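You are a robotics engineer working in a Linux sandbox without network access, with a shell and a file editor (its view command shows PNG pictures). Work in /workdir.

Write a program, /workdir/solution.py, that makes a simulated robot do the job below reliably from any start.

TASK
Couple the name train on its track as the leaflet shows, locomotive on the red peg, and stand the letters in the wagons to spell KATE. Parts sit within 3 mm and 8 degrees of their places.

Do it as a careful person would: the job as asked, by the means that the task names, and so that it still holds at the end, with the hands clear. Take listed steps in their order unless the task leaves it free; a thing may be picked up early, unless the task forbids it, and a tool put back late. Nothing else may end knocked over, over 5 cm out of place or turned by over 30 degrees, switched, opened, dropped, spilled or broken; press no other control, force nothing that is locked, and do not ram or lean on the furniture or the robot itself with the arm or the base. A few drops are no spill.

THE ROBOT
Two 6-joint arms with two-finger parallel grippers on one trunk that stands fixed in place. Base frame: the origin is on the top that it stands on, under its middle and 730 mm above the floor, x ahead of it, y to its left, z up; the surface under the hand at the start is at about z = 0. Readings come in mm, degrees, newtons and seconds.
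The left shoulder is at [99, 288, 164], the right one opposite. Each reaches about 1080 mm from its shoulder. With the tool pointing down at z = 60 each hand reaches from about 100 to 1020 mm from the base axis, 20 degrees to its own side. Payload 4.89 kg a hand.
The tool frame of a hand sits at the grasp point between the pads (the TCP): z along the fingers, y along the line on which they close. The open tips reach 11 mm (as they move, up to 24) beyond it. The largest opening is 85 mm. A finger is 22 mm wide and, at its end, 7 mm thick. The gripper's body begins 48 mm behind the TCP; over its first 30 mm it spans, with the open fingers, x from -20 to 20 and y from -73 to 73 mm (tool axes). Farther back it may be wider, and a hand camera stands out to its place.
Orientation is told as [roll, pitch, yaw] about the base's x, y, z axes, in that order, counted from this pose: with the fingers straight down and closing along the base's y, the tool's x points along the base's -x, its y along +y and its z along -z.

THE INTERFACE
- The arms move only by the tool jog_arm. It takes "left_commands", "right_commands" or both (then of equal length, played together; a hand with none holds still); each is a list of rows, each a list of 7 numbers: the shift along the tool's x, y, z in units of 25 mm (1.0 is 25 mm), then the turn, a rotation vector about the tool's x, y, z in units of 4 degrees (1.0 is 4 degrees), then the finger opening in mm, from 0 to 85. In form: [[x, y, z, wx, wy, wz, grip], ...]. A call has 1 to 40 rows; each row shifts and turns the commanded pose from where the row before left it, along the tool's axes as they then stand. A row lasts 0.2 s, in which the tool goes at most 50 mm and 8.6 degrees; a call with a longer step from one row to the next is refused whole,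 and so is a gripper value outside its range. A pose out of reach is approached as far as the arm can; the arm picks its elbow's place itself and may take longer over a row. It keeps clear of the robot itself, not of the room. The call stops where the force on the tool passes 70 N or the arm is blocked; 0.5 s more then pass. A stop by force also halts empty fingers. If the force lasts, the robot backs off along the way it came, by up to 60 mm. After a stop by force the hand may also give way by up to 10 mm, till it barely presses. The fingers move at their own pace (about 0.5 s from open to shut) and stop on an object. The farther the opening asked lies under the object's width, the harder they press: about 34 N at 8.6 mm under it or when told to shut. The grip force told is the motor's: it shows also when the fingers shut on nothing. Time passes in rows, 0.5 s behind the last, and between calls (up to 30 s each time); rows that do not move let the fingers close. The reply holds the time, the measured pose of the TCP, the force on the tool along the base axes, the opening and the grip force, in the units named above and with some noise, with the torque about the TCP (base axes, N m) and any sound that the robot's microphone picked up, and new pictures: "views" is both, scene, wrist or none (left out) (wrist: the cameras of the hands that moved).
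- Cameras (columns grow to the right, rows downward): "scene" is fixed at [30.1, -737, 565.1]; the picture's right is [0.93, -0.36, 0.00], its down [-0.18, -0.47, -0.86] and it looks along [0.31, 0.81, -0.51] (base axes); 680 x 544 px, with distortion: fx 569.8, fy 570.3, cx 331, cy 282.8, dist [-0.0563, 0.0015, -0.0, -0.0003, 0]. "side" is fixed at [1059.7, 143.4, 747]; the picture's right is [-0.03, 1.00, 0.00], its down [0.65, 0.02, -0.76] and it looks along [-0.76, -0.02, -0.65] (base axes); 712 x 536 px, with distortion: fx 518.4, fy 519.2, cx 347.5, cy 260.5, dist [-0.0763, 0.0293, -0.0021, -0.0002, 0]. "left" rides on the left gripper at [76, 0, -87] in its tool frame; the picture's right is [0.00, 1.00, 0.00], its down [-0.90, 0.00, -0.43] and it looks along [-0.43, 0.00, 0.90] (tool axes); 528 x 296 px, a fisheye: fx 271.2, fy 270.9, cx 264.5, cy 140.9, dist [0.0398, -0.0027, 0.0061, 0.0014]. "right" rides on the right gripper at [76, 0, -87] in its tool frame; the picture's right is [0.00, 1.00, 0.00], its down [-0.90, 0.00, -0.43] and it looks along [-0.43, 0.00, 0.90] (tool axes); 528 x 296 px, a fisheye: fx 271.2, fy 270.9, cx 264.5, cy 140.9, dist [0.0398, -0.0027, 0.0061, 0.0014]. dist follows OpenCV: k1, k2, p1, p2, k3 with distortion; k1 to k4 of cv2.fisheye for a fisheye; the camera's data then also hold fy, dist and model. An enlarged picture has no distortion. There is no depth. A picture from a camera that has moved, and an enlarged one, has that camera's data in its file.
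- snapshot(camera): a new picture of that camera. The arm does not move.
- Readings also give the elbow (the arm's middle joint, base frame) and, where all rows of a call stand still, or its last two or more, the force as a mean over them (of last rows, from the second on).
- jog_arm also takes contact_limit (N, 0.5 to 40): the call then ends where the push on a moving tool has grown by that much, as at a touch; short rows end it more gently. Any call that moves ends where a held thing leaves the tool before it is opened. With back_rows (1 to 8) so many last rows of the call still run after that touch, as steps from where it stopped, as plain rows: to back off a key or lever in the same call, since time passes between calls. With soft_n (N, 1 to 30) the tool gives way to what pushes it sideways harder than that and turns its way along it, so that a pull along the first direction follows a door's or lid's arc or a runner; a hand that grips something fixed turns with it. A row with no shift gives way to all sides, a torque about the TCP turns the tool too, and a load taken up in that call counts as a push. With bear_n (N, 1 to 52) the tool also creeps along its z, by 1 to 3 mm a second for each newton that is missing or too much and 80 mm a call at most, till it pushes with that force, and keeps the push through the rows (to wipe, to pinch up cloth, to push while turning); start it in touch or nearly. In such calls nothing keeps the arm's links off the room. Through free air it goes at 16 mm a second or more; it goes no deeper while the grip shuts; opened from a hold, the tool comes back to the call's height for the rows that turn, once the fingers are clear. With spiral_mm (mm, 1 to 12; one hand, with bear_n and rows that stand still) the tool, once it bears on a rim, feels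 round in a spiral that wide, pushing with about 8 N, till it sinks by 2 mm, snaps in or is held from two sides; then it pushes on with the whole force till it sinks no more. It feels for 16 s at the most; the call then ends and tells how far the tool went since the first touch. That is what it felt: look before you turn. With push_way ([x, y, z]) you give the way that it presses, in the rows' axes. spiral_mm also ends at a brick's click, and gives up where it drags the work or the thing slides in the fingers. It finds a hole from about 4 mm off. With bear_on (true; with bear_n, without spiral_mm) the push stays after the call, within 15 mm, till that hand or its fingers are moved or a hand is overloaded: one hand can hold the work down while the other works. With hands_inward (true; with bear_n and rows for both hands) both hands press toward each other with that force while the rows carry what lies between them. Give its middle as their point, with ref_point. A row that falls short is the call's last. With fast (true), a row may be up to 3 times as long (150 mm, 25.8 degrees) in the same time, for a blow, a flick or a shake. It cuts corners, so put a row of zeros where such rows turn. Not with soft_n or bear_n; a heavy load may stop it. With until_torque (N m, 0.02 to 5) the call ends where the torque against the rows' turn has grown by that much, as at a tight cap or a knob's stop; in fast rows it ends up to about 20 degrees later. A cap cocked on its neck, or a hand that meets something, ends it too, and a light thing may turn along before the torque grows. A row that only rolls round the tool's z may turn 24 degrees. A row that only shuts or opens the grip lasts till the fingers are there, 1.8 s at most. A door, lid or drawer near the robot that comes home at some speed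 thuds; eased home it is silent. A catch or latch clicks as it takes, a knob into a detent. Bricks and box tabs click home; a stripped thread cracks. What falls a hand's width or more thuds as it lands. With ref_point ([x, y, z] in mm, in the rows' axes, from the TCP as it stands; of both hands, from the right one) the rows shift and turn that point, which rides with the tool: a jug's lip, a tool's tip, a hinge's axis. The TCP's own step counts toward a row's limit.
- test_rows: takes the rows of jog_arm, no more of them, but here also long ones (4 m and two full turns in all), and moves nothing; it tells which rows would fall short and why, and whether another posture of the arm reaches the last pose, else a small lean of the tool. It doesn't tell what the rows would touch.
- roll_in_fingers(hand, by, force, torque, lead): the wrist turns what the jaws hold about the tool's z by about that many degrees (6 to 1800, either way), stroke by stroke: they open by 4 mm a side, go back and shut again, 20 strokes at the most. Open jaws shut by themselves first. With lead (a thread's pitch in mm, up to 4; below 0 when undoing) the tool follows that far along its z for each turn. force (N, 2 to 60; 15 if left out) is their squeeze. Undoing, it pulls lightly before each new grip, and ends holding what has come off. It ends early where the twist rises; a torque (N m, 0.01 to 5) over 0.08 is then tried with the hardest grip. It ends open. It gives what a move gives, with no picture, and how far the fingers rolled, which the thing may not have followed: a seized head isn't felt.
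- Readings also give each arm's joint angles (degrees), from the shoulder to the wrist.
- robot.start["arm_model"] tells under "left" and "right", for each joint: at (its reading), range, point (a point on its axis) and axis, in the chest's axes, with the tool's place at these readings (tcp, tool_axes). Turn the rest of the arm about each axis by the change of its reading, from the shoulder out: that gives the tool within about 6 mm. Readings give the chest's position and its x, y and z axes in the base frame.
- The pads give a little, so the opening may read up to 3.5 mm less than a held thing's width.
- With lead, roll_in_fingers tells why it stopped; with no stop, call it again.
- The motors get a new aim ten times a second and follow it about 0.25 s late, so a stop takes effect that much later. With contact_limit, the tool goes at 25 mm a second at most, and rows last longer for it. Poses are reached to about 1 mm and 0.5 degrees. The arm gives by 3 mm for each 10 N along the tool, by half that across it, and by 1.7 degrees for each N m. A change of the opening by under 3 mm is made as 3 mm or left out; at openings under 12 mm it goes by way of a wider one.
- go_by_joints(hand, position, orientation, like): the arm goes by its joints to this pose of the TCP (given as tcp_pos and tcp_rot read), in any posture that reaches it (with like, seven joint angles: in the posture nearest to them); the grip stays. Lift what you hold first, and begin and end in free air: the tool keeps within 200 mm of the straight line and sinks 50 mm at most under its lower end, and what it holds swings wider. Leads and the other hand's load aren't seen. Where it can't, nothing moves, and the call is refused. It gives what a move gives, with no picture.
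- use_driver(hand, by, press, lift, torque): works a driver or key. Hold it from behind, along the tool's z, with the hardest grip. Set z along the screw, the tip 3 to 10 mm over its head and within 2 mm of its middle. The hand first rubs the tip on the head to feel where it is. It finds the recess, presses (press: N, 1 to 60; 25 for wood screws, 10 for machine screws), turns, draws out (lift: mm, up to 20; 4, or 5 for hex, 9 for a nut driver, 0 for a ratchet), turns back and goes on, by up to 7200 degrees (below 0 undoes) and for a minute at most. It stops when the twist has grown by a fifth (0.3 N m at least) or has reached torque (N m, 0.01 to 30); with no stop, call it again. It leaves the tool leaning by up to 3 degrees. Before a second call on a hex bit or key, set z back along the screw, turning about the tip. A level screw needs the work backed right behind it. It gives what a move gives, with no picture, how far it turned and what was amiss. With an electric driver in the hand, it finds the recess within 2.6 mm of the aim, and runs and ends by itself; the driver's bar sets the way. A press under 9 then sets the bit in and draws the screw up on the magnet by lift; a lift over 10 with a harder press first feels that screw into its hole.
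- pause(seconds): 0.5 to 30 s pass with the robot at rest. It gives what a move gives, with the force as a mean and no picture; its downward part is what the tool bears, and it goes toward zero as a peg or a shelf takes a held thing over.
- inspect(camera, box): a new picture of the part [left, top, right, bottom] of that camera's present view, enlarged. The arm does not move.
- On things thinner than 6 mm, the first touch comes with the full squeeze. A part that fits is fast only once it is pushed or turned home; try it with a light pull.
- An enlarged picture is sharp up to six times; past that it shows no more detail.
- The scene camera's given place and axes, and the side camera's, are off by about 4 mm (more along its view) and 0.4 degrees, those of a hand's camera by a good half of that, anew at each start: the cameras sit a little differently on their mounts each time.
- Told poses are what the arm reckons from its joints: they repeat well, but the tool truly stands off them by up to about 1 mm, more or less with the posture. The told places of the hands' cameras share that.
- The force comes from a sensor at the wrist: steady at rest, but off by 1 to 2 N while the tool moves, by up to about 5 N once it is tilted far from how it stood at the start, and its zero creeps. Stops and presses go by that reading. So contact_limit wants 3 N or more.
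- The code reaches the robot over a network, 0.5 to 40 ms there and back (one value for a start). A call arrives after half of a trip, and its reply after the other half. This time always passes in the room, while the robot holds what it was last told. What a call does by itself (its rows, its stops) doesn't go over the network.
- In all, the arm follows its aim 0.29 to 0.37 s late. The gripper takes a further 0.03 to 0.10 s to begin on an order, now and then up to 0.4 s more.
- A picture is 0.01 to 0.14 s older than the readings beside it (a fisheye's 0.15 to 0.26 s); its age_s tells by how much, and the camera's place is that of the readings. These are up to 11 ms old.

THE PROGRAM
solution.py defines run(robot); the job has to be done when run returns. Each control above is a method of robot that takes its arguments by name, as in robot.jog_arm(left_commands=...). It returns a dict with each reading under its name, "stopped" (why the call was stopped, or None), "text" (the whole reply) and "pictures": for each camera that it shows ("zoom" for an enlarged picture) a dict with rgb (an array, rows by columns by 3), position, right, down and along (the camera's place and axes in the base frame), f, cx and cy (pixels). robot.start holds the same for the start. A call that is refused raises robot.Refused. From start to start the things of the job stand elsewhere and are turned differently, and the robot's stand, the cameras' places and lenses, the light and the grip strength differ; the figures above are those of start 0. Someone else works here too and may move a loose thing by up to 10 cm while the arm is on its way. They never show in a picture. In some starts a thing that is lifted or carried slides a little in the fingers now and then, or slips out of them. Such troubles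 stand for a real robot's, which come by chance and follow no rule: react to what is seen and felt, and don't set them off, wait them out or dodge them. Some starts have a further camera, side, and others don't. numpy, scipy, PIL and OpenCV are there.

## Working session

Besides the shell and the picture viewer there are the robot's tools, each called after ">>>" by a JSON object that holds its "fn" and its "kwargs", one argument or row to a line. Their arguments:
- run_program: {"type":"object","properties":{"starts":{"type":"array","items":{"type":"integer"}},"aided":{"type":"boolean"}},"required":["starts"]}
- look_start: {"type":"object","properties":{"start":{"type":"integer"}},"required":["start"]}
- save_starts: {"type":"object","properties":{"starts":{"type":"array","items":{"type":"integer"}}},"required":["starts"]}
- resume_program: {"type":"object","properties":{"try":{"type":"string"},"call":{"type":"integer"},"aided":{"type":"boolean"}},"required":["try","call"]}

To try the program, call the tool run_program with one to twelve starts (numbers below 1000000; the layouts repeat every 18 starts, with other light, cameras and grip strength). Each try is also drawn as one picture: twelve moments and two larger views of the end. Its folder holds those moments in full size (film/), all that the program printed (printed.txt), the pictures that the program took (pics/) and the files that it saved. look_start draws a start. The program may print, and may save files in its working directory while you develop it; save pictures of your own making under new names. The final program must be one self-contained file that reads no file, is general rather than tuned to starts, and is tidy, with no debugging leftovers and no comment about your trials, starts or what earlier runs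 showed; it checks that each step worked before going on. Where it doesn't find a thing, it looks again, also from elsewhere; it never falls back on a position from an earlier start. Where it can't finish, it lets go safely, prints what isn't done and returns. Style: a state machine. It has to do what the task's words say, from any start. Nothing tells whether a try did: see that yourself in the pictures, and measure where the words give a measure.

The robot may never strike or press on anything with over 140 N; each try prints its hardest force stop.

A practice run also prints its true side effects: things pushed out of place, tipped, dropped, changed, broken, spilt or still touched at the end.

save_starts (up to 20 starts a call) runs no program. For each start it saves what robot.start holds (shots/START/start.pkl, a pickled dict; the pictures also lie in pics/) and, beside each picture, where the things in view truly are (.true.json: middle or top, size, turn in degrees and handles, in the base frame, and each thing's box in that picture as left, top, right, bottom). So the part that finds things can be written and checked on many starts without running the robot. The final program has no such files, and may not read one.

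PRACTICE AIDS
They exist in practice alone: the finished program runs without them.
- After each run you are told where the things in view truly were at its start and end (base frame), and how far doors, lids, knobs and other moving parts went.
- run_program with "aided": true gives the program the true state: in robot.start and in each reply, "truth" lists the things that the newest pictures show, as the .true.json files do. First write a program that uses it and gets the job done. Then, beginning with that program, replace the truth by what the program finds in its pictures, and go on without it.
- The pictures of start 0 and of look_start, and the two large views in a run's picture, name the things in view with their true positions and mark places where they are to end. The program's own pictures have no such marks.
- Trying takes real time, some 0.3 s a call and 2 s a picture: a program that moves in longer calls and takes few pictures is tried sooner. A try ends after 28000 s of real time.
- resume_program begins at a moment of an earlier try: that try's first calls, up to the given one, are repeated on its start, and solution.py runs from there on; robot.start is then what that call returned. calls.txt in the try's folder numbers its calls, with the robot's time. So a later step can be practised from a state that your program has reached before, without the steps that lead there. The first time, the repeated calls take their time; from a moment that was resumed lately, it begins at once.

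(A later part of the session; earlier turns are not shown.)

```bash
cd /workdir && cat src/d_arm.py
```

```text
# -------------------------------------------------------------------------------------- arms

DOWN = np.diag([-1.0, 1.0, -1.0])
WIDE_OPEN = 85.0
LONGEST_ROW = (46.0, 8.2)


def finger_reach(width):
    """How far the finger tips stand beyond the TCP at this opening."""
    return np.sqrt(57.15 ** 2 - (width / 2 - 5) ** 2) - 32.3


def hand_body(width):
    """The gripper in its tool frame, for what it hides from its own camera."""
    inner, tip = width / 2, finger_reach(width)
    solids = [Solid(None, box((-38, 38), (-45, 45), (-150, -75))), Solid(None, box((-20, 20), (-35, 35), (-75, -48)))]
    for side in (-1, 1):
        joint = box((-15, 15), (inner + 2, inner + 28), (tip - 34,))
        pieces = (box((-11.5, 11.5), (inner, inner + 8), (tip - 39, tip + 0.7)),
                  np.vstack([box((-8, 8), (inner + 7, inner + 15), (tip - 4,)), joint]),
                  np.vstack([box((-20, 20), (5, 73), (-70,)), joint]))
        solids += [Solid(None, piece * (1, side, 1)) for piece in pieces]
    return Body(solids)


@functools.cache
def finger_balls(width):
    """Balls that fill the two fingers, in the tool frame."""
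    inner, tip = width / 2, finger_reach(width)
    finger = np.vstack([beads((-8, inner + 3.5, tip - back), (8, inner + 3.5, tip - back), 3.5, 4) for back in (3.3, 10, 18, 28)]
                       + [beads((-3, inner + 10, tip - back), (3, inner + 10, tip - back), radius, 2)
                          for back, radius in ((10, 5), (20, 7))]
                       + [beads((0, inner + 14, tip - 36), (0, inner / 3 + 38, -52), 16, 3)])
    return np.vstack([finger, finger * (1, -1, 1, 1)])


PALM_BALLS = np.vstack([beads((0, -45, -66), (0, 45, -66), 22, 5), beads((0, 0, -102), (0, 0, -135), 42, 2),
                        beads((-40, -8, -92), (-40, 8, -92), 18, 2), beads((-40, 0, -110), (60, 0, -110), 20, 2),
                        beads((83, -8, -99), (83, 8, -99), 21, 2)])


@dataclass
class Posture:
    """An arm at one tool pose: the balls that fill its fixed end, its forearm and its wrist."""
    root: np.ndarray
    forearm: np.ndarray
    wrist: np.ndarray
    stretch: float


@dataclass
class Screen:
    """Balls that stand in the way of sight."""
    balls: np.ndarray

    def hides(self, points, eye):
        offsets = self.balls[:, :3] - eye
        along = (unit(points - eye) @ offsets.T).clip(0, np.linalg.norm(points - eye, axis=1, keepdims=True))
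        nearest = unit(points - eye)[:, None] * along[..., None]
        return (np.linalg.norm(nearest - offsets, axis=2) < self.balls[:, 3]).any(1)


class Linkage:
    """The geometry of one arm, in the elbow-up posture that it starts in."""

    def __init__(self, start, side):
        model = start['arm_model'][side]
        foot, shoulder, _, elbow, bend, twist, _ = np.array(model['point']) + start['chest position']
        inward = unit(shoulder - foot)
        wrist = np.array(model['point'][6]) + start['chest position']
        tcp = np.array(model['tcp']) + start['chest position']
        self.sign = 1 if side == 'left' else -1
        self.foot = foot
        self.shoulder_offset = (shoulder - foot) @ inward
        self.wrist_offset = (twist - foot) @ inward
        self.upper = np.linalg.norm(np.cross(elbow - shoulder, inward))
        self.lower = np.linalg.norm(np.cross(bend - elbow, inward))
        self.knuckle = (wrist - twist) @ unit(model['axis'][5]) * self.sign
        self.tool = (tcp - twist) @ np.array(model['tool_axes'][2])

    def axes(self, wrist, pointing):
        """The arm's forward and inward directions and the axis of its fifth joint."""
        x, y = (wrist - self.foot)[:2]
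        heading = np.arctan2(y, x) + self.sign * np.arcsin(min(1, self.wrist_offset / np.hypot(x, y)))
        forward = np.array([np.cos(heading), np.sin(heading), 0])
        right = np.array([forward[1], -forward[0], 0])
        return forward, self.sign * right, unit(np.cross(right, pointing))

    def coordinates(self, tool):
        """A tool pose as the wrist's bearing, radius and height, the pointing direction and the spin."""
        wrist = tool[:3, 3] - self.tool * tool[:3, 2]
        fifth = self.axes(wrist, tool[:3, 2])[2]
        x, y = (wrist - self.foot)[:2]
        spin = np.arctan2(-fifth @ tool[:3, 1], -fifth @ tool[:3, 0])
        return np.r_[np.arctan2(y, x), np.hypot(x, y), wrist[2], tool[:3, 2], spin]

    def tool_pose(self, coordinates):
        bearing, radius, height, *pointing, spin = coordinates
        pointing = unit(pointing)
        wrist = np.r_[self.foot[:2] + radius * np.array([np.cos(bearing), np.sin(bearing)]), height]
        fifth = self.axes(wrist, pointing)[2]
        x = np.sin(spin) * np.cross(pointing, fifth) - np.cos(spin) * fifth
        return pose(wrist + self.tool * pointing, np.c_[x, np.cross(pointing, x), pointing])

    def posture(self, tool):
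        """The Posture for a tool pose, or None where the joints do not reach it."""
        pointing = tool[:3, 2]
        wrist = tool[:3, 3] - self.tool * pointing
        forward, inward, fifth = self.axes(wrist, pointing)
        twist = wrist - self.knuckle * fifth
        bend = twist - self.wrist_offset * inward
        out, up = (bend - self.foot) @ forward, bend[2] - self.foot[2]
        span = np.hypot(out, up)
        if (not 140 < span < self.upper + self.lower - 14 or (wrist - self.foot) @ forward < 60
                or abs(pointing @ inward) > 0.93 or fifth @ tool[:3, 0] > np.cos(np.radians(9))):
            return None
        rise = np.arctan2(up, out) + np.arccos((self.upper ** 2 + span ** 2 - self.lower ** 2) / (2 * self.upper * span))
        elbow = self.foot + self.upper * (np.cos(rise) * forward + np.sin(rise) * Z)
        side = self.shoulder_offset * inward
        root = [beads(self.foot * (1, 1, 0.1), self.foot * (1, 1, 0.4), 72, 2), beads(self.foot * (1, 1, 0.7), self.foot * (1, 1, 1.1), 62, 2),
                beads(self.foot + side / 2, self.foot + side, 64, 2), beads(self.foot + side, elbow + side, 54, 9)]
        stub = bend + 30 * unit(bend - elbow)
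        forearm = [beads(elbow + side, elbow, 60, 3), beads(elbow, stub, 42, 11), beads(stub + 30 * inward, bend, 42, 2)]
        wrists = [beads(bend - 15 * inward, twist, 42, 4), beads(twist - 15 * fifth, wrist, 42, 3),
                  beads(wrist - 15 * pointing, wrist + 80 * pointing, 42, 3)]
        return Posture(np.vstack(root), np.vstack(forearm), np.vstack(wrists), span / (self.upper + self.lower))

    def effort(self, start, end):
        """About how many rows the way from start to end takes."""
        change = np.abs(self.coordinates(end) - self.coordinates(start))
        return max(gap(start, end)[0] / LONGEST_ROW[0], np.degrees(change[[0, 3, 4, 5, 6]].sum()) / LONGEST_ROW[1])

    def route(self, start, end):
        """Tool poses from start to end that swing round the arm's foot and keep the last joint in range."""
        stations = np.linspace(self.coordinates(start), self.coordinates(end), int(4 * self.effort(start, end)) + 2)
        poses = [start, *map(self.tool_pose, stations[1:-1]), end]
        poses = [p for a, b in zip(poses, poses[1:]) for p in line(a, b)]
        kept = [start]
        for here, following in zip(poses, poses[1:]):
            if not within(kept[-1], following, *LONGEST_ROW):
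                kept.append(here)
        return kept[1:] + [end]


def carried(p, balls):
    return np.c_[apply(p, balls[:, :3]), balls[:, 3]]


def room_between(a, b):
    return (cdist(a[:, :3], b[:, :3]) - a[:, 3:] - b[:, 3]).min()


def line(start, end, step=35.0):
    """Poses along the straight way from start to end, at most step mm and 8 degrees apart."""
    twist = to_twist(inverse(start) @ end)
    count = int(max(np.linalg.norm(twist[:3]) / step, np.linalg.norm(twist[3:]) / 8)) + 1
    return [start @ from_twist(twist * (i + 1) / count) for i in range(count)]


def backed(tool, distance):
    return shifted(tool, -distance * tool[:3, 2])


class Mishap(Exception):
    """A step did not go as planned."""


class Hand:
    """One arm with its gripper and its camera; load is the thing it holds, at hold in the tool's frame."""

    def __init__(self, robot, side):
        self.robot, self.side = robot, side
        self.linkage = Linkage(robot.start, side)
        self.load = self.hold = None
        self.opening, self.offset = WIDE_OPEN, np.zeros(3)
        self.read(robot.start)
        self.aim = self.tool
        self.lens = robot.start['pictures'][side]
        axes = Rotation.from_matrix(np.array([self.lens[name] for name in ('right', 'down', 'along')]).T).as_matrix()
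        self.mount = inverse(self.tool) @ pose(self.lens['position'], axes)
        self.rest = pose((125, 150 * self.linkage.sign, 650), turn(Z, -50 * self.linkage.sign) @ DOWN)
        self.halfway = pose((310, 60 * self.linkage.sign, 240), DOWN)
        self.balls_at_rest = self.balls(self.rest)

    def read(self, reply):
        rotation = Rotation.from_euler('xyz', reply[self.side + '_tcp_rot'], degrees=True).as_matrix()
        self.tool = pose(reply[self.side + '_tcp_pos'] + self.offset, rotation @ DOWN)
        self.time = reply['time_s']
        self.width = float(np.clip(reply[self.side + '_gripper_width'], 0, WIDE_OPEN))
        if self.load:
            self.load.pose = self.tool @ self.hold

    def rows(self, path):
        twists = [to_twist(inverse(a) @ b) for a, b in zip([self.aim, *path], path)]
        return {self.side + '_commands': [[*map(float, twist / np.repeat([25, 4], 3)), float(self.opening)] for twist in twists]}

    def reaches(self, path):
        """Whether the robot says that it can follow this path."""
        try:
            reply = self.robot.test_rows(**self.rows([path[i] for i in np.unique(np.linspace(0, len(path) - 1, 40).astype(int))]))
        except self.robot.Refused:
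            return False
        return 'fall short' not in reply['text']

    def follow(self, path, **options):
        """Moves the tool along the path and lets it settle; tells whether it got to the end."""
        path = [*path, path[-1], path[-1]]
        for first in range(0, len(path), 40):
            stretch = path[first:first + 40]
            reply = self.robot.jog_arm(**self.rows(stretch), **options)
            self.read(reply)
            self.aim = stretch[-1] if within(stretch[-1], self.tool, 0.9, 0.5) and not reply['stopped'] else self.tool
            if reply['stopped'] or not within(stretch[-1], self.tool, 5, 3):
                return False
        return True

    def feel_to(self, goal, step, force=8.0):
        """Goes straight to the goal unless it touches something; tells how far short it ended."""
        self.follow(line(self.aim, goal, step), contact_limit=force)
        return np.linalg.norm(self.tool[:3, 3] - goal[:3, 3])

    def grip(self, opening):
        self.opening = opening
        self.read(self.robot.jog_arm(**self.rows([self.aim])))

    def take(self, thing, hold):
        self.load, self.hold, thing.pose = thing, hold, self.tool @ hold

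    def balls(self, tool):
        posture = self.linkage.posture(tool)
        balls = [carried(tool, np.vstack([finger_balls(round(self.width)), PALM_BALLS]))]
        return np.vstack(balls + ([posture.root, posture.forearm, posture.wrist] if posture else []))

    def aiming_at(self, target, direction, distance, over):
        """The tool pose from which the camera looks this way at the target; over turns the hand about."""
        right = unit(np.cross(Z, direction)) * (1 if over else -1)
        camera = pose(target - distance * direction, np.c_[right, np.cross(direction, right), direction])
        return camera @ pose(rotation=turn(X, -9)) @ inverse(self.mount)

    def view(self, target, radius, blockers):
        """An enlarged picture of what lies within this radius of the target."""
        local = apply(inverse(self.tool @ self.mount), target)
        size = np.array(self.lens['rgb'].shape[1::-1])
        half = int(np.clip(self.lens['f'] * np.arctan2(radius, np.linalg.norm(local)), 44, size[1] // 2))
        middle = (self.lens['cx'], self.lens['cy']) + self.lens['f'] * np.radians(angle_between(local, Z)) * unit(local[:2])
        middle = np.clip(middle.round(), half, size - half)
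        reply = self.robot.inspect(camera=self.side, box=[int(v) for v in (*(middle - half), *(middle + half))])
        own = Thing('hand', self.tool, hand_body(self.width))
        return View(reply['pictures']['zoom'], self.tool @ self.mount, [own, *blockers])

    def calibrate(self, track, looks):
        """Corrects the camera's mount so that these (camera pose, track as seen) agree; returns the track's pose.

        The arm's readings get an offset by which the red peg stays where it is known, so both arms agree on it.
        """
        def misfits(values):
            twist, place = values[:6], nudged(track.pose, values[6:], track.landmark)
            rows = [twist / np.repeat([2.5, 0.3], 3), np.r_[place[2, 3] / 0.6, place[:2, 2] / 0.002]]
            for camera, seen in looks:
                corrected = camera @ from_twist(twist) @ inverse(camera) @ seen.pose
                scale = np.linalg.cholesky(seen.spread + ARM_ERROR / 2)
                rows.append(np.linalg.solve(scale, offset_of(corrected, place, track.landmark)))
            return np.concatenate(rows)

        values = least_squares(misfits, np.zeros(12), loss='soft_l1', f_scale=2.0).x
        self.mount = self.mount @ from_twist(values[:6])
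        found = nudged(track.pose, values[6:], track.landmark)
        shift = np.r_[track.landmark[:2], track.shape.landmark[2]] - apply(found, track.shape.landmark)
        self.offset, self.linkage.foot = self.offset + shift, self.linkage.foot + shift
        self.aim, self.tool = shifted(self.aim, shift), shifted(self.tool, shift)
        return shifted(found, shift)


@dataclass(eq=False)
class Grasp:
    """A way to hold a part: the tool's pose in the part's frame, the width held, and how ill it is liked."""
    tool: np.ndarray
    width: float
    opening: float
    cost: float

    def likeness(self, other):
        """From 0 to 3: whether both close the same way, come to the same place, and open as wide."""
        same_place = np.exp(-np.linalg.norm((self.tool - other.tool)[:3, 2:] * (30, 1)) / 8)
        return abs(self.tool[:3, 1] @ other.tool[:3, 1]) + same_place + (self.opening == other.opening)


def grasps_at(tip, axis, pointing, width, cost):
    """The fingers close along the axis with their tips at this place, opened wide or narrowly before."""
    tool = pose(tip - finger_reach(width) * pointing, np.c_[np.cross(axis, pointing), axis, pointing])
    return [Grasp(tool, width, min(width + play, WIDE_OPEN), cost + extra) for play, extra in ((22, 0), (11, 1))]


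# Each grip: the axis along which the fingers close, the width held, where the tips go, the way they point,
# by how much they may lean from that, and its cost. A part's first grip is the usual one; the others
# come in aslant, to turn a part that has fallen over.
ASLANT, ANY_LEAN = -Y - Z, (-15, 15, -28, 28)


def letter_grips(top):
    """Grips by a letter's faces, and from its foot to its top, which lies so far to the side."""
    return [(Y, 8, (0, 0, 20), -Z, ANY_LEAN, 0), (Y, 8, (0, 0, 22), -X - Z, (-10, 10), 4),
            (Y, 8, (0, 0, 28), Z - X, (), 5), (Z, 51, (top - 4, 4.5, 25.5), -X - Y, (), 6)]


GRIPS = {
    'wagon': [(Y, 26, (0, 0, 19.5), -Z, (*ANY_LEAN, -40, 40), 0),
              (X, 46, (0, 5, 25.5), ASLANT, (-4, -12), 5), (X, 73.9, (-1, -6.5, 18), Z - Y, (-10, 10), 5)],
    'locomotive': [(Y, 23.2, (-7, 0, 21.5), -Z, (-15, -28), 0),
                   (X, 64.2, (-0.2, -1.5, 32), ASLANT, (-11, 11), 5), (X, 65, (0, -2.5, 45.5), Z - Y, (), 5)],
    'K': letter_grips(9) + [(X, 34, (0, 4.5, 42.5), ASLANT, (), 5)],
    'A': letter_grips(0),
    'T': letter_grips(0) + [(X, 34, (0, 4.5, 39.5), ASLANT, (), 5)],
    'E': letter_grips(0) + [(X, 30, (0, 4.5, 39.5), ASLANT, (), 5)]}


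@functools.cache
def grasps_of(kind):
    """A part's grips from either side, with each lean, and with the camera either way."""
    grasps = []
    for axis, width, tip, way, leans, cost in GRIPS[kind]:
        mirrors = itertools.product(*((1, -1) if share else (1,) for share in way[:2]), (1,))
        for mirror, lean, sense in itertools.product(mirrors, (0, *leans), (1, -1)):
            pointing = turn(axis, lean) @ unit(way) * mirror
            lifted = (tip - 9 * abs(np.sin(np.radians(lean))) * unit(way)) * mirror
            unliked = 0 if cost else 3 * (sense < 0) if kind in HITCH else sense > 0
            grasps += grasps_at(lifted, sense * axis, pointing, width, cost + abs(lean) / 12 + unliked)
    return grasps


@functools.cache
def pinches_of(kind):
    """Grasps all round a part, wherever the pads find seats opposite each other; they take it out of a tight place."""
    shape, grasps = SHAPES[kind], []
    for axis, angle in itertools.product((X, Y, Z), range(0, 360, 15)):
        pointing = turn(axis, angle) @ np.roll(axis, 1)
        frame = np.c_[np.cross(axis, pointing), axis, pointing]
        points = np.vstack([shape.edges, shape.skin]) @ frame
        for across, depth in itertools.product(np.arange(points[:, 0].min(), points[:, 0].max() + 1, 6), (7, 14)):
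            strip = points[np.abs(points[:, 0] - across) < 12]
            tip = strip[:, 2].min() + depth
            between = strip[strip[:, 2] < tip + 1]
            low, high = between[:, 1].min(), between[:, 1].max()
            padded = between[(np.abs(between[:, 0] - across) < 10) & (between[:, 2] < tip - 1)]
            seats = [padded[np.abs(padded[:, 1] - side) < 0.5][:, ::2] for side in (low, high)]
            if (7 < high - low < WIDE_OPEN - 10 and all(map(len, seats)) and cdist(*seats).min() < 0.15 * (high - low)
                    and min(cdist(seat, seat).max() for seat in seats) > 4):
                middle = frame @ (across, (low + high) / 2, tip)
                cost = 10 + np.linalg.norm(middle - shape.middle) / 15 - depth / 7
                grasps += [grasp for sense in (1, -1) for grasp in grasps_at(middle, sense * axis, pointing, round(high - low), cost)]
    return grasps
```

```bash
cd /workdir && cat src/c_vision.py; cat dev/trace.py
```

```text
# ------------------------------------------------------------------------------------ vision
# A spread is the covariance of a twist about a thing's landmark: mm along, then degrees about, the base axes.

SLANTS = 12
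GOOD_ENOUGH, PLAIN = 0.36, 0.42


def spread_of(slack, axes=np.eye(3)):
    """The spread of a pose that may be off by so much along and about these axes."""
    both = np.kron(np.eye(2), axes)
    return both @ np.diag(np.square(slack, dtype=float)) @ both.T


LOOSE = spread_of([20, 20, 8, 15, 15, 20])
LEVEL = spread_of([20, 20, 2, 0.3, 0.3, 10])
ARM_ERROR = spread_of([0.4, 0.4, 0.4, 0.1, 0.1, 0.1])


def ramp(values, low, high):
    return np.clip((values - low) / (high - low), 0, 1)


def blur(image, sigma):
    return cv2.GaussianBlur(image, (0, 0), sigma, borderType=cv2.BORDER_REPLICATE)


def firmness(normals, lengths):
    """How much edge there is, with edges of a rare direction counting for more."""
    return np.sqrt(abs(np.linalg.det(normals.T * lengths @ normals + 0.03 * lengths.sum() * np.eye(2))))


@functools.cache
def resting_poses(kind):
    """Poses on the table, turned all round: on each of its rests, and a loose part also any other way up."""
    shape = SHAPES[kind]
    attitudes = [swing(up, Z) for up in shape.rests]
    for tilt, way in itertools.product(range(0, 180, 4), range(0, 360, 5)) if kind != 'track' else ():
        attitude = turn(Y, tilt) @ turn(Z, way)
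        if (np.array(attitudes)[:, 2] @ attitude[2]).max() < np.cos(np.radians(17)):
            attitudes.append(attitude)
    turns = [turn(Z, yaw) for yaw in range(0, 360, 2 if kind == 'track' else 12)]
    return np.array([shape.lying((0, 0), yaw @ attitude) for attitude in attitudes for yaw in turns])


class View:
    """One picture, with the pose of its camera and the things that may hide others in it."""

    def __init__(self, picture, camera, blockers=()):
        self.camera, self.eye, self.blockers = camera, camera[:3, 3], list(blockers)
        self.focus, self.centre = picture['f'], np.array([picture['cx'], picture['cy']])
        self.image = blur(picture['rgb'].astype(np.float32), 0.8)
        self.size = np.array(self.image.shape[1::-1])
        self.brightness = blur(self.image.mean(2), 8) + 30
        self.paints = self.paint_maps()
        self.glare = ramp(np.median(self.image, axis=2), 225, 250)

    def paint_maps(self):
        """For each paint, how much each pixel looks like it, with the light's own colour taken out."""
        pixels = self.image[::4, ::4].reshape(-1, 3) + 1
        paleness = pixels.min(1) / pixels.max(1)
        greys = pixels[paleness >= np.percentile(paleness, 65)]
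        balanced = blur(self.image, 0.8) / np.median(greys / greys.mean(1, keepdims=True), axis=0)
        hue, saturation, value = cv2.split(cv2.cvtColor(balanced, cv2.COLOR_RGB2HSV))
        around = cv2.blur(value, (121, 121)) + 1
        maps = [ramp(saturation, 0.4, 0.25) * ramp(value / around, 0.5, 1.1),
                ramp(saturation, 0.6, 0.4) * ramp(value / np.maximum(around, value.mean()), 0.85, 0.55),
                ramp(saturation, 0.5, 0.35) * ramp(value / value.mean(), 1.1, 0.95)]
        for shades in COLOURS.values():
            likenesses = [ramp(np.abs((hue - middle + 180) % 360 - 180), 1.3 * spread, 0.7 * spread)
                          * ramp(saturation, least - 0.07, least + 0.04) for middle, spread, least in shades]
            maps.append(np.max(likenesses, axis=0) * ramp(value, 10, 25))
        return np.array(maps, np.float32)

    def project(self, points):
        local = apply(inverse(self.camera), points)
        return self.focus * local[..., :2] / np.maximum(local[..., 2:], 1) + self.centre

    def point_at(self, pixel, height):
        ray = self.camera[:3, :3] @ np.r_[(pixel - self.centre) / self.focus, 1]
        return self.eye + ray * (height - self.eye[2]) / min(ray[2], -0.05)

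    def scale_at(self, point):
        """Pixels to the mm."""
        return self.focus / max((point - self.eye) @ self.camera[:3, 2], 1)

    def shows(self, points, but=None):
        pixels = self.project(points)
        shown = ((pixels > 3) & (pixels < self.size - 4)).all(1)
        for blocker in self.blockers:
            if blocker is not but and shown.any():
                shown[shown] = ~blocker.hides(points[shown], self.eye)
        return shown

    def sample(self, image, pixels):
        return cv2.remap(image, pixels.astype(np.float32), None, cv2.INTER_LINEAR, borderMode=cv2.BORDER_REPLICATE)

    def spots(self, kind):
        """Pixels at which the picture has the colours of such a thing, the likeliest first."""
        shape = SHAPES[kind]
        scale = self.scale_at(self.point_at(self.size / 2, shape.landmark[2]))
        if kind == 'wagon':
            grey = self.image.min(2)
            relief = ramp(np.abs(blur(grey, scale) - blur(grey, 3 * scale)) / self.brightness, 0.02, 0.12)
            evidence, least = blur(relief * self.paints[:2].max(0), 11 * scale), 0.15
        else:
            paint = {'locomotive': 'blue', 'track': 'red', **LETTER_PAINTS}[kind]
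            evidence, least = blur(self.paints[PAINTS.index(paint)], min(0.22 * shape.radius, 9) * scale), 0.12
        window = np.ones((int(30 * scale) | 1,) * 2, np.uint8)
        peaks = np.argwhere((evidence > least) & (evidence == cv2.dilate(evidence, window)))
        return [peak[::-1] for peak in sorted(peaks, key=lambda peak: -evidence[tuple(peak)])[:10]]

    def poses_at(self, kind, pixel):
        """The poses in which such a thing would show at this pixel; a letter may also lie on top of the train."""
        shape, poses = SHAPES[kind], resting_poses(kind).copy()
        floors = [0] if kind == 'track' else [BOARD_HEIGHT / 2] + [TRAIN_HEIGHT] * (kind in LETTER_PAINTS)
        for floor in floors:
            if self.shows(self.point_at(pixel, floor + shape.landmark[2])[None])[0]:
                landmarks = poses[:, :3] @ np.r_[shape.landmark, 1]
                poses[:, :3, 3] += self.point_at(pixel, floor + landmarks[:, 2:]) - landmarks
                return poses
        return []

    def layers(self, corner, pitch, count):
        """A square cut from the picture: where it has edges of each slant, then each paint."""
        grid = corner + pitch * np.stack(np.meshgrid(np.arange(count), np.arange(count)), axis=-1)
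        patch = self.sample(blur(self.image, 0.4 * pitch), grid) / self.sample(self.brightness, grid)[..., None]
        down, right = np.gradient(patch, axis=(0, 1))
        xx, yy, xy = (right * right).sum(2), (down * down).sum(2), (right * down).sum(2)
        strength, slant = ramp(np.sqrt(xx + yy), 0.02, 0.14) ** 0.7, np.arctan2(2 * xy, xx - yy)
        edges = [strength * ramp(np.cos(slant - 2 * np.pi * i / SLANTS), 0.3, 0.9) for i in range(SLANTS)]
        edges = [blur(cv2.dilate(layer.astype(np.float32), np.ones((2, 2))), 0.8) for layer in edges]
        layers = np.array(edges + [self.sample(paint, grid) for paint in self.paints])
        layers[:, ((grid < 0) | (grid > self.size - 1)).any(2)] = 0.3
        return (255 * layers).astype(np.uint8)

    def match(self, shape, poses, radius, count):
        """The few poses whose sketch suits the picture best when slid over the table by up to radius."""
        rotations, origins = np.asarray(poses)[:, :3, :3], np.asarray(poses)[:, :3, 3]
        places = rotations @ shape.landmark + origins
        scale = self.scale_at(places.mean(0))
        pitch = max(1.0, scale * shape.extent / 32)
        slide = int(radius * scale / pitch) + 1
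        half = int((1.4 * shape.extent + np.ptp(places, axis=0).max() / 2) * scale / pitch) + slide
        corner = self.project(places.mean(0)) - half * pitch
        windows = sliding_window_view(self.layers(corner, pitch, 2 * half + 1), (2 * slide + 1,) * 2, axis=(1, 2))

        directions = unit(np.einsum('nij,ni->nj', rotations, self.eye - places))
        edges, skin = map(np.array, zip(*(shape.sketch_from(tuple(key)) for key in np.round(4 * directions))))
        points = np.hstack([shape.edges[edges], shape.skin[skin], shape.edges[edges] + shape.tangents[edges]])
        pixels, ahead = np.split(self.project(points @ rotations.swapaxes(1, 2) + origins[:, None]), [-edges.shape[1]], axis=1)
        along = ahead - pixels[:, :edges.shape[1]]
        slants = np.round(np.arctan2(along[..., 0], -along[..., 1]) * SLANTS / np.pi).astype(int) % SLANTS
        layers = np.hstack([slants, SLANTS + shape.paints[skin]])
        cells = np.clip(np.round((pixels - corner) / pitch).astype(int) - slide, 0, windows.shape[1] - 1)
        scores = np.array([windows[layer, cell[:, 1], cell[:, 0]].sum(0, dtype=np.uint16).ravel() for layer, cell in zip(layers, cells)])
        centred = pixels - pixels.mean(1, keepdims=True)
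        areas = np.linalg.det(centred.swapaxes(1, 2) @ centred)

        chosen = []
        for i in np.argsort(-(scores.max(1) * areas ** 0.05)):
            slid = (np.array(divmod(scores[i].argmax(), 2 * slide + 1)[::-1]) - slide) * pitch
            p = shifted(poses[i], self.point_at(self.project(places[i]) + slid, places[i, 2]) - places[i])
            if not any(within(p, other, shape.extent / 8, 700 / shape.radius) for other in chosen):
                chosen.append(p)
            if len(chosen) == count:
                break
        return chosen

    def edge_offsets(self, pixels, normals, reach):
        """How far along each normal the nearest good edge lies, and how plain it is."""
        steps = np.arange(-reach - 2, reach + 3)
        lines = pixels[:, None] + steps[:, None] * normals[:, None]
        aside = normals[:, None, ::-1] * (1, -1)
        first, second = self.sample(self.image, lines + aside), self.sample(self.image, lines - aside)
        across = np.linalg.norm((first + second)[:, 2:] - (first + second)[:, :-2], axis=2) / 2
        along = np.linalg.norm(first - second, axis=2)[:, 2:-2]
        before, here, after = across[:, :-2], across[:, 1:-1], across[:, 2:]
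        plain = ramp(here / self.sample(self.brightness, pixels[:, None]), 0.025, 0.12) * ramp(along / (here + 1e-3), 0.6, 0.3)
        plain *= (here >= before) & (here > after)
        best = np.arange(len(pixels)), (plain * np.exp(-(steps[2:-2] / reach) ** 2)).argmax(1)
        bend = np.minimum(before[best] - 2 * here[best] + after[best], -1e-3)
        return steps[2:-2][best[1]] + np.clip(0.5 * (before[best] - after[best]) / bend, -1, 1), plain[best]

    def edge_terms(self, thing, edges):
        """Of edge points: their pixels and normals, how a twist moves them, and the length they stand for."""
        points = apply(thing.pose, thing.shape.edges[edges])
        pixels = self.project(points)
        along = self.project(points + thing.shape.tangents[edges] @ thing.pose[:3, :3].T) - pixels
        normals = unit(along[:, ::-1] * (1, -1))
        local = apply(inverse(self.camera), points)
        slopes = np.column_stack([normals, -(normals * local[:, :2]).sum(1) / local[:, 2]]) * self.focus / local[:, 2:]
        slopes = slopes @ self.camera[:3, :3].T
        lengths = thing.shape.weights[edges] * np.linalg.norm(along, axis=1) * local[:, 2] / self.focus
        return pixels, normals, np.hstack([slopes, np.radians(np.cross(points - thing.landmark, slopes))]), lengths

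    def draw_on(self, thing, edges, reaches, start, spread):
        """Moves the thing so that these edges meet those of the picture; tells what share of them do."""
        stiffness = inverse(spread)
        for reach in reaches:
            pixels, normals, slopes, lengths = self.edge_terms(thing, edges)
            offsets, plain = self.edge_offsets(pixels, normals, reach)
            weights = lengths * plain / (1 + (3 * offsets / reach) ** 2) / reach ** 2
            # Blur makes a thing seem a little larger or smaller, so that is given a term of its own.
            slopes = np.column_stack([slopes, slopes[:, :3] @ (thing.landmark - self.eye)])
            information = slopes.T @ (weights[:, None] * slopes) + block_diag(stiffness, 0.006 ** -2)
            pull = slopes.T @ (weights * offsets) - np.append(stiffness @ offset_of(thing.pose, start, thing.landmark), 0)
            thing.pose = nudged(thing.pose, np.linalg.solve(information, pull)[:6], thing.landmark)
        thing.spread = inverse(information)[:6, :6]
        return firmness(normals, lengths * plain * np.exp(-(offsets / 1.3) ** 2)) / (firmness(normals, lengths) + 0.1)

    def widest_reach(self, thing):
        return int(np.clip(0.1 * min(thing.shape.extent, 120) * self.scale_at(thing.landmark), 5, 16))

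    def fit(self, known, spread, start=None):
        """The thing as this picture shows it, given that it lies within the spread of the start pose."""
        start = known.pose if start is None else start
        thing = Thing(known.kind, start)
        widest = min(self.widest_reach(thing), 3 + int(2.5 * np.sqrt(spread.diagonal()[:3].max()) * self.scale_at(thing.landmark)))
        for reaches in ((widest, widest, widest * 2 // 3 + 1, widest // 2 + 2), (4, 3, 3, 3)):
            edges = thing.shape.edges_from(apply(inverse(thing.pose), self.eye))
            shown = self.shows(apply(thing.pose, thing.shape.edges[edges]), but=known)
            if shown.sum() < 25:
                return thing
            met = self.draw_on(thing, edges[shown], reaches, start, spread)
        thing.shown = shown.mean()
        thing.merit = met * self.likeness(thing, known)
        return thing

    def likeness(self, thing, known):
        """How well the picture has the thing's paints (or glare) on it, and not its colour around it."""
        shape = thing.shape
        skin = shape.sketch_from(tuple(np.round(4 * unit((self.eye - thing.landmark) @ thing.pose[:3, :3]))))[1]
        points = apply(thing.pose, shape.skin[skin])
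        shown = self.shows(points, but=known)
        if not shown.any():
            return 1.0
        columns, rows = self.project(points[shown]).round().astype(int).T
        painted = np.maximum(self.paints[shape.paints[skin][shown], rows, columns], 0.7 * self.glare[rows, columns]).mean()
        if thing.kind not in LETTER_PAINTS:
            return ramp(painted, 0.1, 0.6)
        covered = np.zeros(self.size[::-1], np.uint8)
        for solid in shape.solids:
            outline = self.project(apply(thing.pose, solid.hulls[0].points)).round().astype(np.int32)
            cv2.fillConvexPoly(covered, cv2.convexHull(outline), 1)
        outside = cv2.distanceTransform(1 - covered, cv2.DIST_L2, 3)
        colour = self.paints[shape.paints[0]]
        spilt = colour[(outside > 2) & (outside < 12 * self.scale_at(thing.middle))].sum()
        return ramp(painted, 0.1, 0.7) * (1 - spilt / (spilt + painted * covered.sum() + 1)) ** 2

    def find(self, known, poses, radius, spread, count=8):
        """The thing as best fitted near any of these poses."""
        trials = []
        for start in self.match(known.shape, poses, radius, count):
            thing = Thing(known.kind, start)
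            edges = thing.shape.sketch_from(tuple(np.round(4 * unit((self.eye - thing.landmark) @ start[:3, :3]))))[0]
            widest = self.widest_reach(thing)
            trials.append((self.draw_on(thing, edges, (widest, widest // 2 + 2, 4, 3), start, spread / 2), thing.pose))
        trials.sort(key=lambda trial: -trial[0])
        fits = [self.fit(known, spread, p) for met, p in trials[:4] if met >= 0.7 * trials[0][0]]
        return max(fits, key=lambda thing: thing.merit * min(1, thing.shown + 0.3))

    def discover(self, kind):
        """All things of this kind that show."""
        spread, radius, least = (LEVEL, 12, 0.15) if kind == 'track' else (LOOSE, 22, 0.6 if kind in HITCH else 0.4)
        starts = (self.poses_at(kind, pixel) for pixel in self.spots(kind))
        things = [self.find(Thing(kind, None), poses, radius, spread) for poses in starts if len(poses)]
        found = []
        for thing in (thing for thing in things if thing.merit > 0.7 * GOOD_ENOUGH):
            fits = [thing] + [self.fit(thing, spread / 4, thing.half_turned(axis)) for axis in (X, Y, Z) if kind != 'track']
            for fit in fits:
                fit.merit *= min(1, fit.shown + 0.7 - least) * (fit.shown > least)
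            found.append(best_of(fits))
        return [thing for thing in found if thing.merit > GOOD_ENOUGH]

    def clutter(self, spots, radius):
        """For each of these spots on the table that shows, how strong the edges are round it."""
        steps = np.arange(-radius, radius + 1, 1.5)
        square = box(steps, steps, (BOARD_HEIGHT / 2,)).reshape(len(steps), -1, 3)
        grey, strengths = np.log(self.image.mean(2) + 10), {}
        for spot in spots:
            points = square + (*spot, 0)
            if self.shows(points[::12, ::12].reshape(-1, 3)).all():
                patch = blur(self.sample(grey, self.project(points)), 1.0)
                strengths[spot] = np.percentile(np.hypot(*np.gradient(patch)), 99)
        return strengths


# ---- dev tracing
import time as _time, pickle as _pickle, sys as _sys
DEV_SECONDS, DEV_EXTRA = 1700, 24
DEV_DRAG = 0.0
DEV_LETGO = (0.25, 0.6, 3)  # chance per carry of a vehicle, of a letter, and most times: practice of the recovery
np.set_printoptions(suppress=True, linewidth=200)
_T = dict(n=0, t=0.0, view=None, items=[], log=open('trace.txt', 'w'), truth=None, t0=_time.time())
def _log(*a):
    print(f"[{_T['t']:.0f}]", *a, file=_T['log'], flush=True)
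def _desc(t):
    R = t.pose[:3, :3]
    return f"{t.kind} {t.middle.round(1)} yaw {np.degrees(np.arctan2(R[1,0],R[0,0])):.1f} tilt {t.tilt:.1f}"
def _flush():
    v = _T['view']
    if v is None: return
    im = cv2.resize(v._rgb, None, fx=1.5, fy=1.5, interpolation=cv2.INTER_CUBIC)
    for kind, p, known, text in _T['items']:
        t = Thing(kind, p)
        P = apply(p, t.shape.edges[t.shape.edges_from(apply(inverse(p), v.eye))])
        keep = v.blockers; v.blockers = [Thing(b.kind, q, b.shape) for b, q in v._blockers if b is not known] + v._screens
        for u in v.project(P[v.shows(P)]):
            cv2.circle(im, tuple(((u + .5) * 24 - 8).astype(int)), 12, (255, 0, 255), -1, cv2.LINE_AA, 4)
        v.blockers = keep
        cv2.putText(im, text, tuple((v.project(t.landmark) * 1.5).clip(30, 700).astype(int)), 0, 0.7, (255, 255, 0), 2)
    cv2.imwrite(f"v{v._n:03d}.jpg", im[:, :, ::-1], [cv2.IMWRITE_JPEG_QUALITY, 85])
    _T['view'], _T['items'] = None, []
def _wrap(cls, name, after):
    f = getattr(cls, name)
    def g(self, *a, **k):
        r = f(self, *a, **k); after(self, r, *a, **k); return r
    g.__name__ = name; setattr(cls, name, g)
def _view_init(self, r, picture, camera, blockers=()):
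    _flush(); _T['n'] += 1; self._n = _T['n']; self._rgb = picture['rgb']; _T['view'] = self
    self._screens = [b for b in blockers if isinstance(b, Screen)]; blockers = [b for b in blockers if not isinstance(b, Screen)]; self._blockers = [(b, b.pose.copy()) for b in blockers]
    _pickle.dump(dict(png=cv2.imencode('.png', picture['rgb'])[1], f=picture['f'], cx=picture['cx'], cy=picture['cy'], camera=camera, width=_T.get('width'),
                      blockers=[(b.kind, b.pose) for b in blockers], state=_T.get('state'), part=_T['job'].part and (_T['job'].part.kind, _T['job'].part.pose), hold=_T['job'].plan and inverse(_T['job'].plan.grasp.tool), tool=_T.get('tool'), step=_T['job'].step), open(f"v{self._n:03d}.pkl", 'wb'))
    _log('  view', self._n)
_wrap(View, '__init__', _view_init)
_depth = [0]
def _traced(name):
    f = getattr(View, name)
    def g(self, known, *a, **k):
        _depth[0] += 1
        try: r = f(self, known, *a, **k)
        finally: _depth[0] -= 1
        if not _depth[0]:
            if known.pose is not None:
                ref = a[1] if name == 'fit' and len(a) > 1 else known.pose
                _log(f'    {name} {known.kind} s{r.merit:.2f} sh{r.shown:.2f} d', to_twist(inverse(ref) @ r.pose).round(2))
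                _T['items'] = [i for i in _T['items'] if i[2] is not known]
            elif r.merit > 0.3: _log(f'    seen {_desc(r)} s{r.merit:.2f} sh{r.shown:.2f}')
            if known.pose is not None or r.merit > 0.3: _T['items'].append((known.kind, r.pose, known, f'{r.merit:.2f}'))
        return r
    setattr(View, name, g)
_traced('fit'); _traced('find')
_wrap(Hand, 'feel_to', lambda s, r, goal, *a, **k: _log(f'  feel {s.side} to {goal[:3,3].round(1)} off {(s.tool-goal)[:3,3].round(1)} F {_T["F"][s.side]}'))
_wrap(Hand, 'grip', lambda s, r, o: _log(f'  grip {o:.0f} -> {s.width} F {_T["F"][s.side]}'))
_wrap(Hand, 'reaches', lambda s, r, p: r or _log('  unreachable', s.side, p[-1][:3, 3].round(), _T['text'][:110]))
_wrap(Workplace, 'travel', lambda s, r, h, g, *a, **k: _log(f'  travel {h.side} {g[:3,3].round()} tilt {angle_between(g[:3,2],-Z):.0f} {r}'))
_cal = Hand.calibrate
def _calibrate(self, track, looks):
    m = self.mount; r = _cal(self, track, looks); _log('  mount', self.side, len(looks), to_twist(inverse(m) @ self.mount).round(2), self.offset.round(1), _desc(Thing('track', r))); return r
Hand.calibrate = _calibrate
_hv = Hand.view
def _hand_view(self, *a, **k):
    _T['width'] = self.width; _T['tool'] = self.tool; return _hv(self, *a, **k)
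Hand.view = _hand_view
_wrap(Train, 'is_home', lambda s, r, step, part: gap(s.goal(step), part.pose)[0] > 30 or _log('  home?', r, part.kind, to_twist(inverse(s.goal(step)) @ part.pose).round(2)))
def _so(s, r, trouble): print(f"[{_T['t']:.0f}] over step {s.step}: {trouble}"); _log('  OVER', trouble)
_wrap(Job, 'start_over', _so)
def _state(name):
    f = getattr(Job, name)
    def g(self):
        _T['state'] = name; _T['job'] = self
        extra = ''
        if name in ('examine', 'make_plan'): extra = _desc(self.part) + f' up {self.part.pose[2,:3].round(2)}'
        if name == 'pick':
            G = self.plan.grasp; extra = f"{self.plan.hand.side} w{G.width} o{G.opening} cost {G.cost:.1f} z {G.tool[:3,2].round(2)} x {G.tool[:3,0].round(2)} stop {None if self.plan.stop is None else self.plan.stop[:3,3].round()}"
        if name == 'drag': print(f"[{_T['t']:.0f}] drag"); extra = (self.plan.stop - self.part.pose)[:3, 3].round()
        if name in ('recover', 'search', 'find_track') or name == 'begin' and self.troubles: extra = self.troubles.get(self.step, ''); print(f"[{_T['t']:.0f}] {name} step {self.step}: {extra}")
        _log(name.upper(), f'step {self.step} call {_T.get("calls")}', extra)
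        if name == 'choose' and (_T['t'] > DEV_SECONDS or sum(self.tries.values()) - 1 - len(self.train.parts) > DEV_EXTRA): print('dev abort'); return None
        return f(self)
    g.__name__ = name; setattr(Job, name, g)
for _n in ('begin find_leaflet survey calibrate choose search examine make_plan pick put_in_place set_down let_go accept recover look_round inspect resume finish find_track find_boards drag').split():
    if hasattr(Job, _n): _state(_n)
_put = Job.put_in_place
def _put_in_place(self):
    if 'rng' not in _T: _T['rng'] = np.random.default_rng(int(self.robot.start['pictures']['scene']['rgb'].sum())); _T['lets'] = []
    rng, hand, P = _T['rng'], self.plan.hand, self.place
    if len(_T['lets']) < DEV_LETGO[2] and self.step not in _T['lets'] and rng.random() < DEV_LETGO[self.part.kind in WORD]:
        _T['lets'].append(self.step)
        for _ in range(10):
            u = rng.random(); others = [t for t in P.loose if t.kind in LETTER_PAINTS and t.kind in 'KATE']
            if u < 0.6: spot = apply(self.train.track.pose, (rng.uniform(-120, 190), rng.choice((-1, 1)) * rng.uniform(33, 55), 0))
            elif u < 0.8 and P.leaflet: spot = apply(P.leaflet.pose, (rng.uniform(-200, 200), rng.uniform(-35, 0), 0))
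            elif P.boards: spot = apply(P.boards[0].pose, turn(Z, 0) @ (rng.uniform(-130, 130), rng.uniform(-150, 150), 0)); spot[1] = P.boards[0].corners[:, 1].max() + rng.uniform(-10, 30)
            else: continue
            R = turn(Z, rng.uniform(-70, 70)) @ turn(rng.normal(size=3) * (1, 1, 0), 20) @ hand.tool[:3, :3]
            tool = pose(np.r_[spot[:2], 0] - R @ (inverse(hand.tool) @ np.r_[self.part.middle, 1])[:3] + 120 * Z, R)
            if P.room(hand, tool, 40) > 3 and P.travel(hand, tool):
                hand.grip(min(hand.width + 25, 85)); _T['drag'] = rng.random() < DEV_DRAG
                print(f"[{_T['t']:.0f}] practice let go of {self.part.kind} at", spot[:2].round())
                raise Mishap('practice')
    return _put(self)
_put_in_place.__name__ = 'put_in_place'; Job.put_in_place = _put_in_place
_plans = Planner.plans
def _dev_plans(self, goal):
    if _T.pop('drag', False): yield from self.drags()
    yield from _plans(self, goal)
Planner.plans = _dev_plans
class _Robot:
    def __init__(self, robot): self._r = robot; self.start = robot.start; self.Refused = robot.Refused
    def __getattr__(self, name):
        def call(**k):
            _T['calls'] = _T.get('calls', 0) + 1
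            r = getattr(self._r, name)(**k)
            if 'bear_n' in k: _log('  BEAR', r['text'][:420].replace('\n', ' | '))
            _T['t'] = r.get('time_s', _T['t']); _T['text'] = r['text']
            if 'left_ft_force' in r: _T['F'] = {s: r[s + '_ft_force'] for s in ('left', 'right')}
            if r['stopped']: _log('  STOPPED', r['stopped'][:150])
            snd = [f'{a}: {b}' for a, b in r.items() if 'sound' in a or 'heard' in a or 'microphone' in a]
            if snd: _log('  SOUND', snd)
            return r
        return call
_run = run
def run(robot):
    try:
        _run(_Robot(robot))
    finally:
        _flush(); j = _T['job']
```

```bash
cd /workdir && cp -r src /tmp/src_before_021 && ls runs | tr '\n' ' ' | cut -c1-3000; echo; grep -h "STOPPED" runs/*/trace.txt | sed 's/^\[[0-9]*\] *//' | sed 's/[0-9.]\+/N/g' | cut -c1-110 | sort | uniq -c | sort -rn | head; cat dev/t.sh; cat dev/rep.py
```

```text
002_start0 003_start1 004_start15 005_start15 006_start0 006_start12 006_start13 006_start14 006_start3 006_start4 006_start5 006_start7 006_start9 007_start15 008_start0 008_start1 008_start15 008_start3 009_start20 009_start22 009_start23 009_start24 009_start25 009_start26 009_start27 009_start28 009_start29 009_start30 009_start31 009_start32 010_start16 010_start17 010_start23 010_start24 010_start27 010_start32 011_start36 011_start37 011_start39 011_start40 011_start44 011_start51 012_start37 012_start39 012_start44 012_start46 012_start51 012_start54 013_start37 013_start39 013_start46 013_start51 013_start58 013_start66 014_start39 014_start57 014_start63 014_start64 014_start68 014_start71 015_start14 016_start75 016_start81 016_start82 016_start84 016_start86 016_start87 017_start72 017_start73 017_start74 017_start76 017_start77 017_start78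 017_start79 017_start80 017_start83 017_start85 017_start88 017_start89 018_start88 019_start100 019_start104 019_start90 019_start91 019_start92 019_start93 019_start94 019_start95 019_start96 019_start97 019_start98 019_start99 020_start96 

    152 STOPPED stopped in row N (left hand): the force on the tool changed by as much as was asked; the commanded pos
    147 STOPPED stopped in row N (right hand): the force on the tool changed by as much as was asked; the commanded po
     76 STOPPED practice: let go
     22 STOPPED stopped in row N (left hand): the held thing left the tool; the commanded pose is now the measured one
     19 STOPPED stopped in row N (right hand): the held thing left the tool; the commanded pose is now the measured on
      2 STOPPED stopped in row N (right hand): the force on the tool passed its limit at N N (the readings are from af
      1 STOPPED stopped in row N (right hand): the arm was blocked (forearm on something outside); the commanded pose 
#!/bin/sh
# t.sh run t0 t1 [exclude-regex]
awk -v a=$2 -v b=$3 '{t=substr($1,2)+0} t>=a && t<=b' /workdir/runs/$1/trace.txt | grep -v "${4:-seen }" | cut -c1-${W:-135}
import sys; sys.path.insert(0,'dev')
from common import *
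g=load('a_geometry.py','b_parts.py','c_vision.py','d_arm.py','e_cell.py','f_job.py'); globals().update(g)
np.set_printoptions(suppress=True,linewidth=200)
def rec(run,n): return pickle.load(open(f'runs/{run}/v{n:03d}.pkl','rb'))
def view_of(d,blockers=None):
    pic=dict(rgb=cv2.imdecode(d['png'],1),f=d['f'],cx=d['cx'],cy=d['cy'])
    B=[Thing(k,p,hand_body(d['width']) if k=='hand' else None) for k,p in d['blockers']]
    v=View(pic,d['camera'],B if blockers is None else B[:1]+blockers); v.rgb=pic['rgb']; return v
```

```bash
cd /workdir && ls runs/020_start96 runs/020_start96/pics | head -50; cat solution.py | tail -40; head -c 1500 runs/019_start99/calls.txt
```

```text
runs/020_start96:
calls.txt
film
film.png
pics
printed.txt
seq.png
solution.py

runs/020_start96/pics:
164_zoom.json
164_zoom.png
165_scene.json
165_scene.png
166_zoom.json
166_zoom.png
168_zoom.json
168_zoom.png
170_zoom.json
170_zoom.png
172_zoom.json
172_zoom.png
174_zoom.json
174_zoom.png
176_zoom.json
176_zoom.png
178_zoom.json
178_zoom.png
180_zoom.json
180_zoom.png
import numpy as np, cv2
def run(robot):
    s = robot.start
    print(s['text'][:600])
    ims = []
    def shot(name):
        r = robot.inspect(camera='scene', box=BOX)
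        im = r['pictures']['zoom']['rgb'][:, :, ::-1].copy(); im = cv2.resize(im, (400, 400)); cv2.putText(im, name, (5, 25), 0, 0.8, (0, 255, 0), 2); ims.append(im)
    def move(dx, dz, grip=0.0, n=3):
        r = robot.jog_arm(right_commands=[[dx / 25 / n, 0, -dz / 25 / n, 0, 0, 0, grip]] * n + [[0, 0, 0, 0, 0, 0, grip]] * 3)
        print(dx, dz, r['right_tcp_pos'], r['right_ft_force'], r['stopped'])
    p = robot.snapshot(camera='scene')['pictures']['scene']
    loc = np.array([p['right'], p['down'], p['along']]) @ (np.array([345, 185, 40.]) - p['position'])
    u, v = p['f'] * loc[:2] / loc[2] + (p['cx'], p['cy'])
    BOX = [int(u - 45), int(v - 45), int(u + 45), int(v + 45)]
    def hand(name):
        r = robot.inspect(camera='right', box=[184, 10, 344, 170])
        im = cv2.resize(r['pictures']['zoom']['rgb'][:, :, ::-1], (400, 400)); cv2.putText(im, name, (5, 25), 0, 0.8, (0, 255, 0), 2); ims.append(im)
    hand('down')
    move(0, 1); hand('up 1')
    move(1, 0); hand('fwd 1')
    move(-2, 0); hand('back 1')
    move(1, 0); hand('mid')
    move(0, 4); hand('up 5')
    move(0, 8); hand('up 13')
    move(0, -13, n=10); hand('down')
    cv2.imwrite('seq.png', np.vstack([np.hstack(ims[:4]), np.hstack(ims[4:])]))
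1 1.8 s jog_arm
2 3.3 s jog_arm
3 3.3 s test_rows
4 8.0 s jog_arm
5 8.1 s test_rows
6 11.4 s jog_arm
7 11.4 s inspect
8 11.7 s test_rows
9 14.4 s jog_arm
10 14.4 s inspect
11 14.9 s test_rows
12 17.8 s jog_arm
13 17.8 s inspect
14 25.0 s test_rows
15 28.1 s jog_arm
16 28.1 s inspect
17 33.9 s test_rows
18 36.8 s jog_arm
19 36.8 s inspect
20 45.0 s test_rows
21 48.1 s jog_arm
22 48.1 s inspect
23 49.6 s test_rows
24 52.5 s jog_arm
25 52.5 s inspect
26 56.0 s test_rows
27 59.1 s jog_arm
28 59.2 s inspect
29 63.0 s test_rows
30 68.9 s jog_arm
31 68.9 s test_rows
32 73.0 s jog_arm
33 73.0 s inspect
34 76.6 s test_rows
35 79.7 s jog_arm
36 79.7 s inspect
37 83.4 s test_rows
38 89.1 s jog_arm
39 89.1 s inspect
40 95.4 s test_rows
41 98.5 s jog_arm
42 98.5 s inspect
43 106.4 s test_rows
44 110.7 s jog_arm
45 110.7 s inspect
46 111.8 s test_rows
47 115.7 s jog_arm
48 115.7 s inspect
49 116.7 s test_rows
50 120.2 s jog_arm
51 120.2 s inspect
52 121.2 s test_rows
53 125.5 s jog_arm
54 125.5 s inspect
55 126.6 s test_rows
56 131.1 s jog_arm
57 131.1 s test_rows
58 136.2 s jog_arm
59 136.2 s inspect
60 137.1 s test_rows
61 140.5 s jog_arm
62 140.6 s inspect
63 141.4 s test_rows
64 146.7 s jog_arm
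65 146.7 s inspect
66 147.6 s test_rows
67 152.1 s jog_arm
68 152.1 s inspect
69 153.2 s test_rows
70 159.7 s jog_arm
71 159.7 s test_rows
72 163.2 s jog_arm
73 163.2 s inspect
74 163.6 s test_rows
75 167.1 s jog_arm
76 167.1 s test_rows
77 170.4 s jog_arm
78 170.4 s inspect
79 170.8 s test_rows
```

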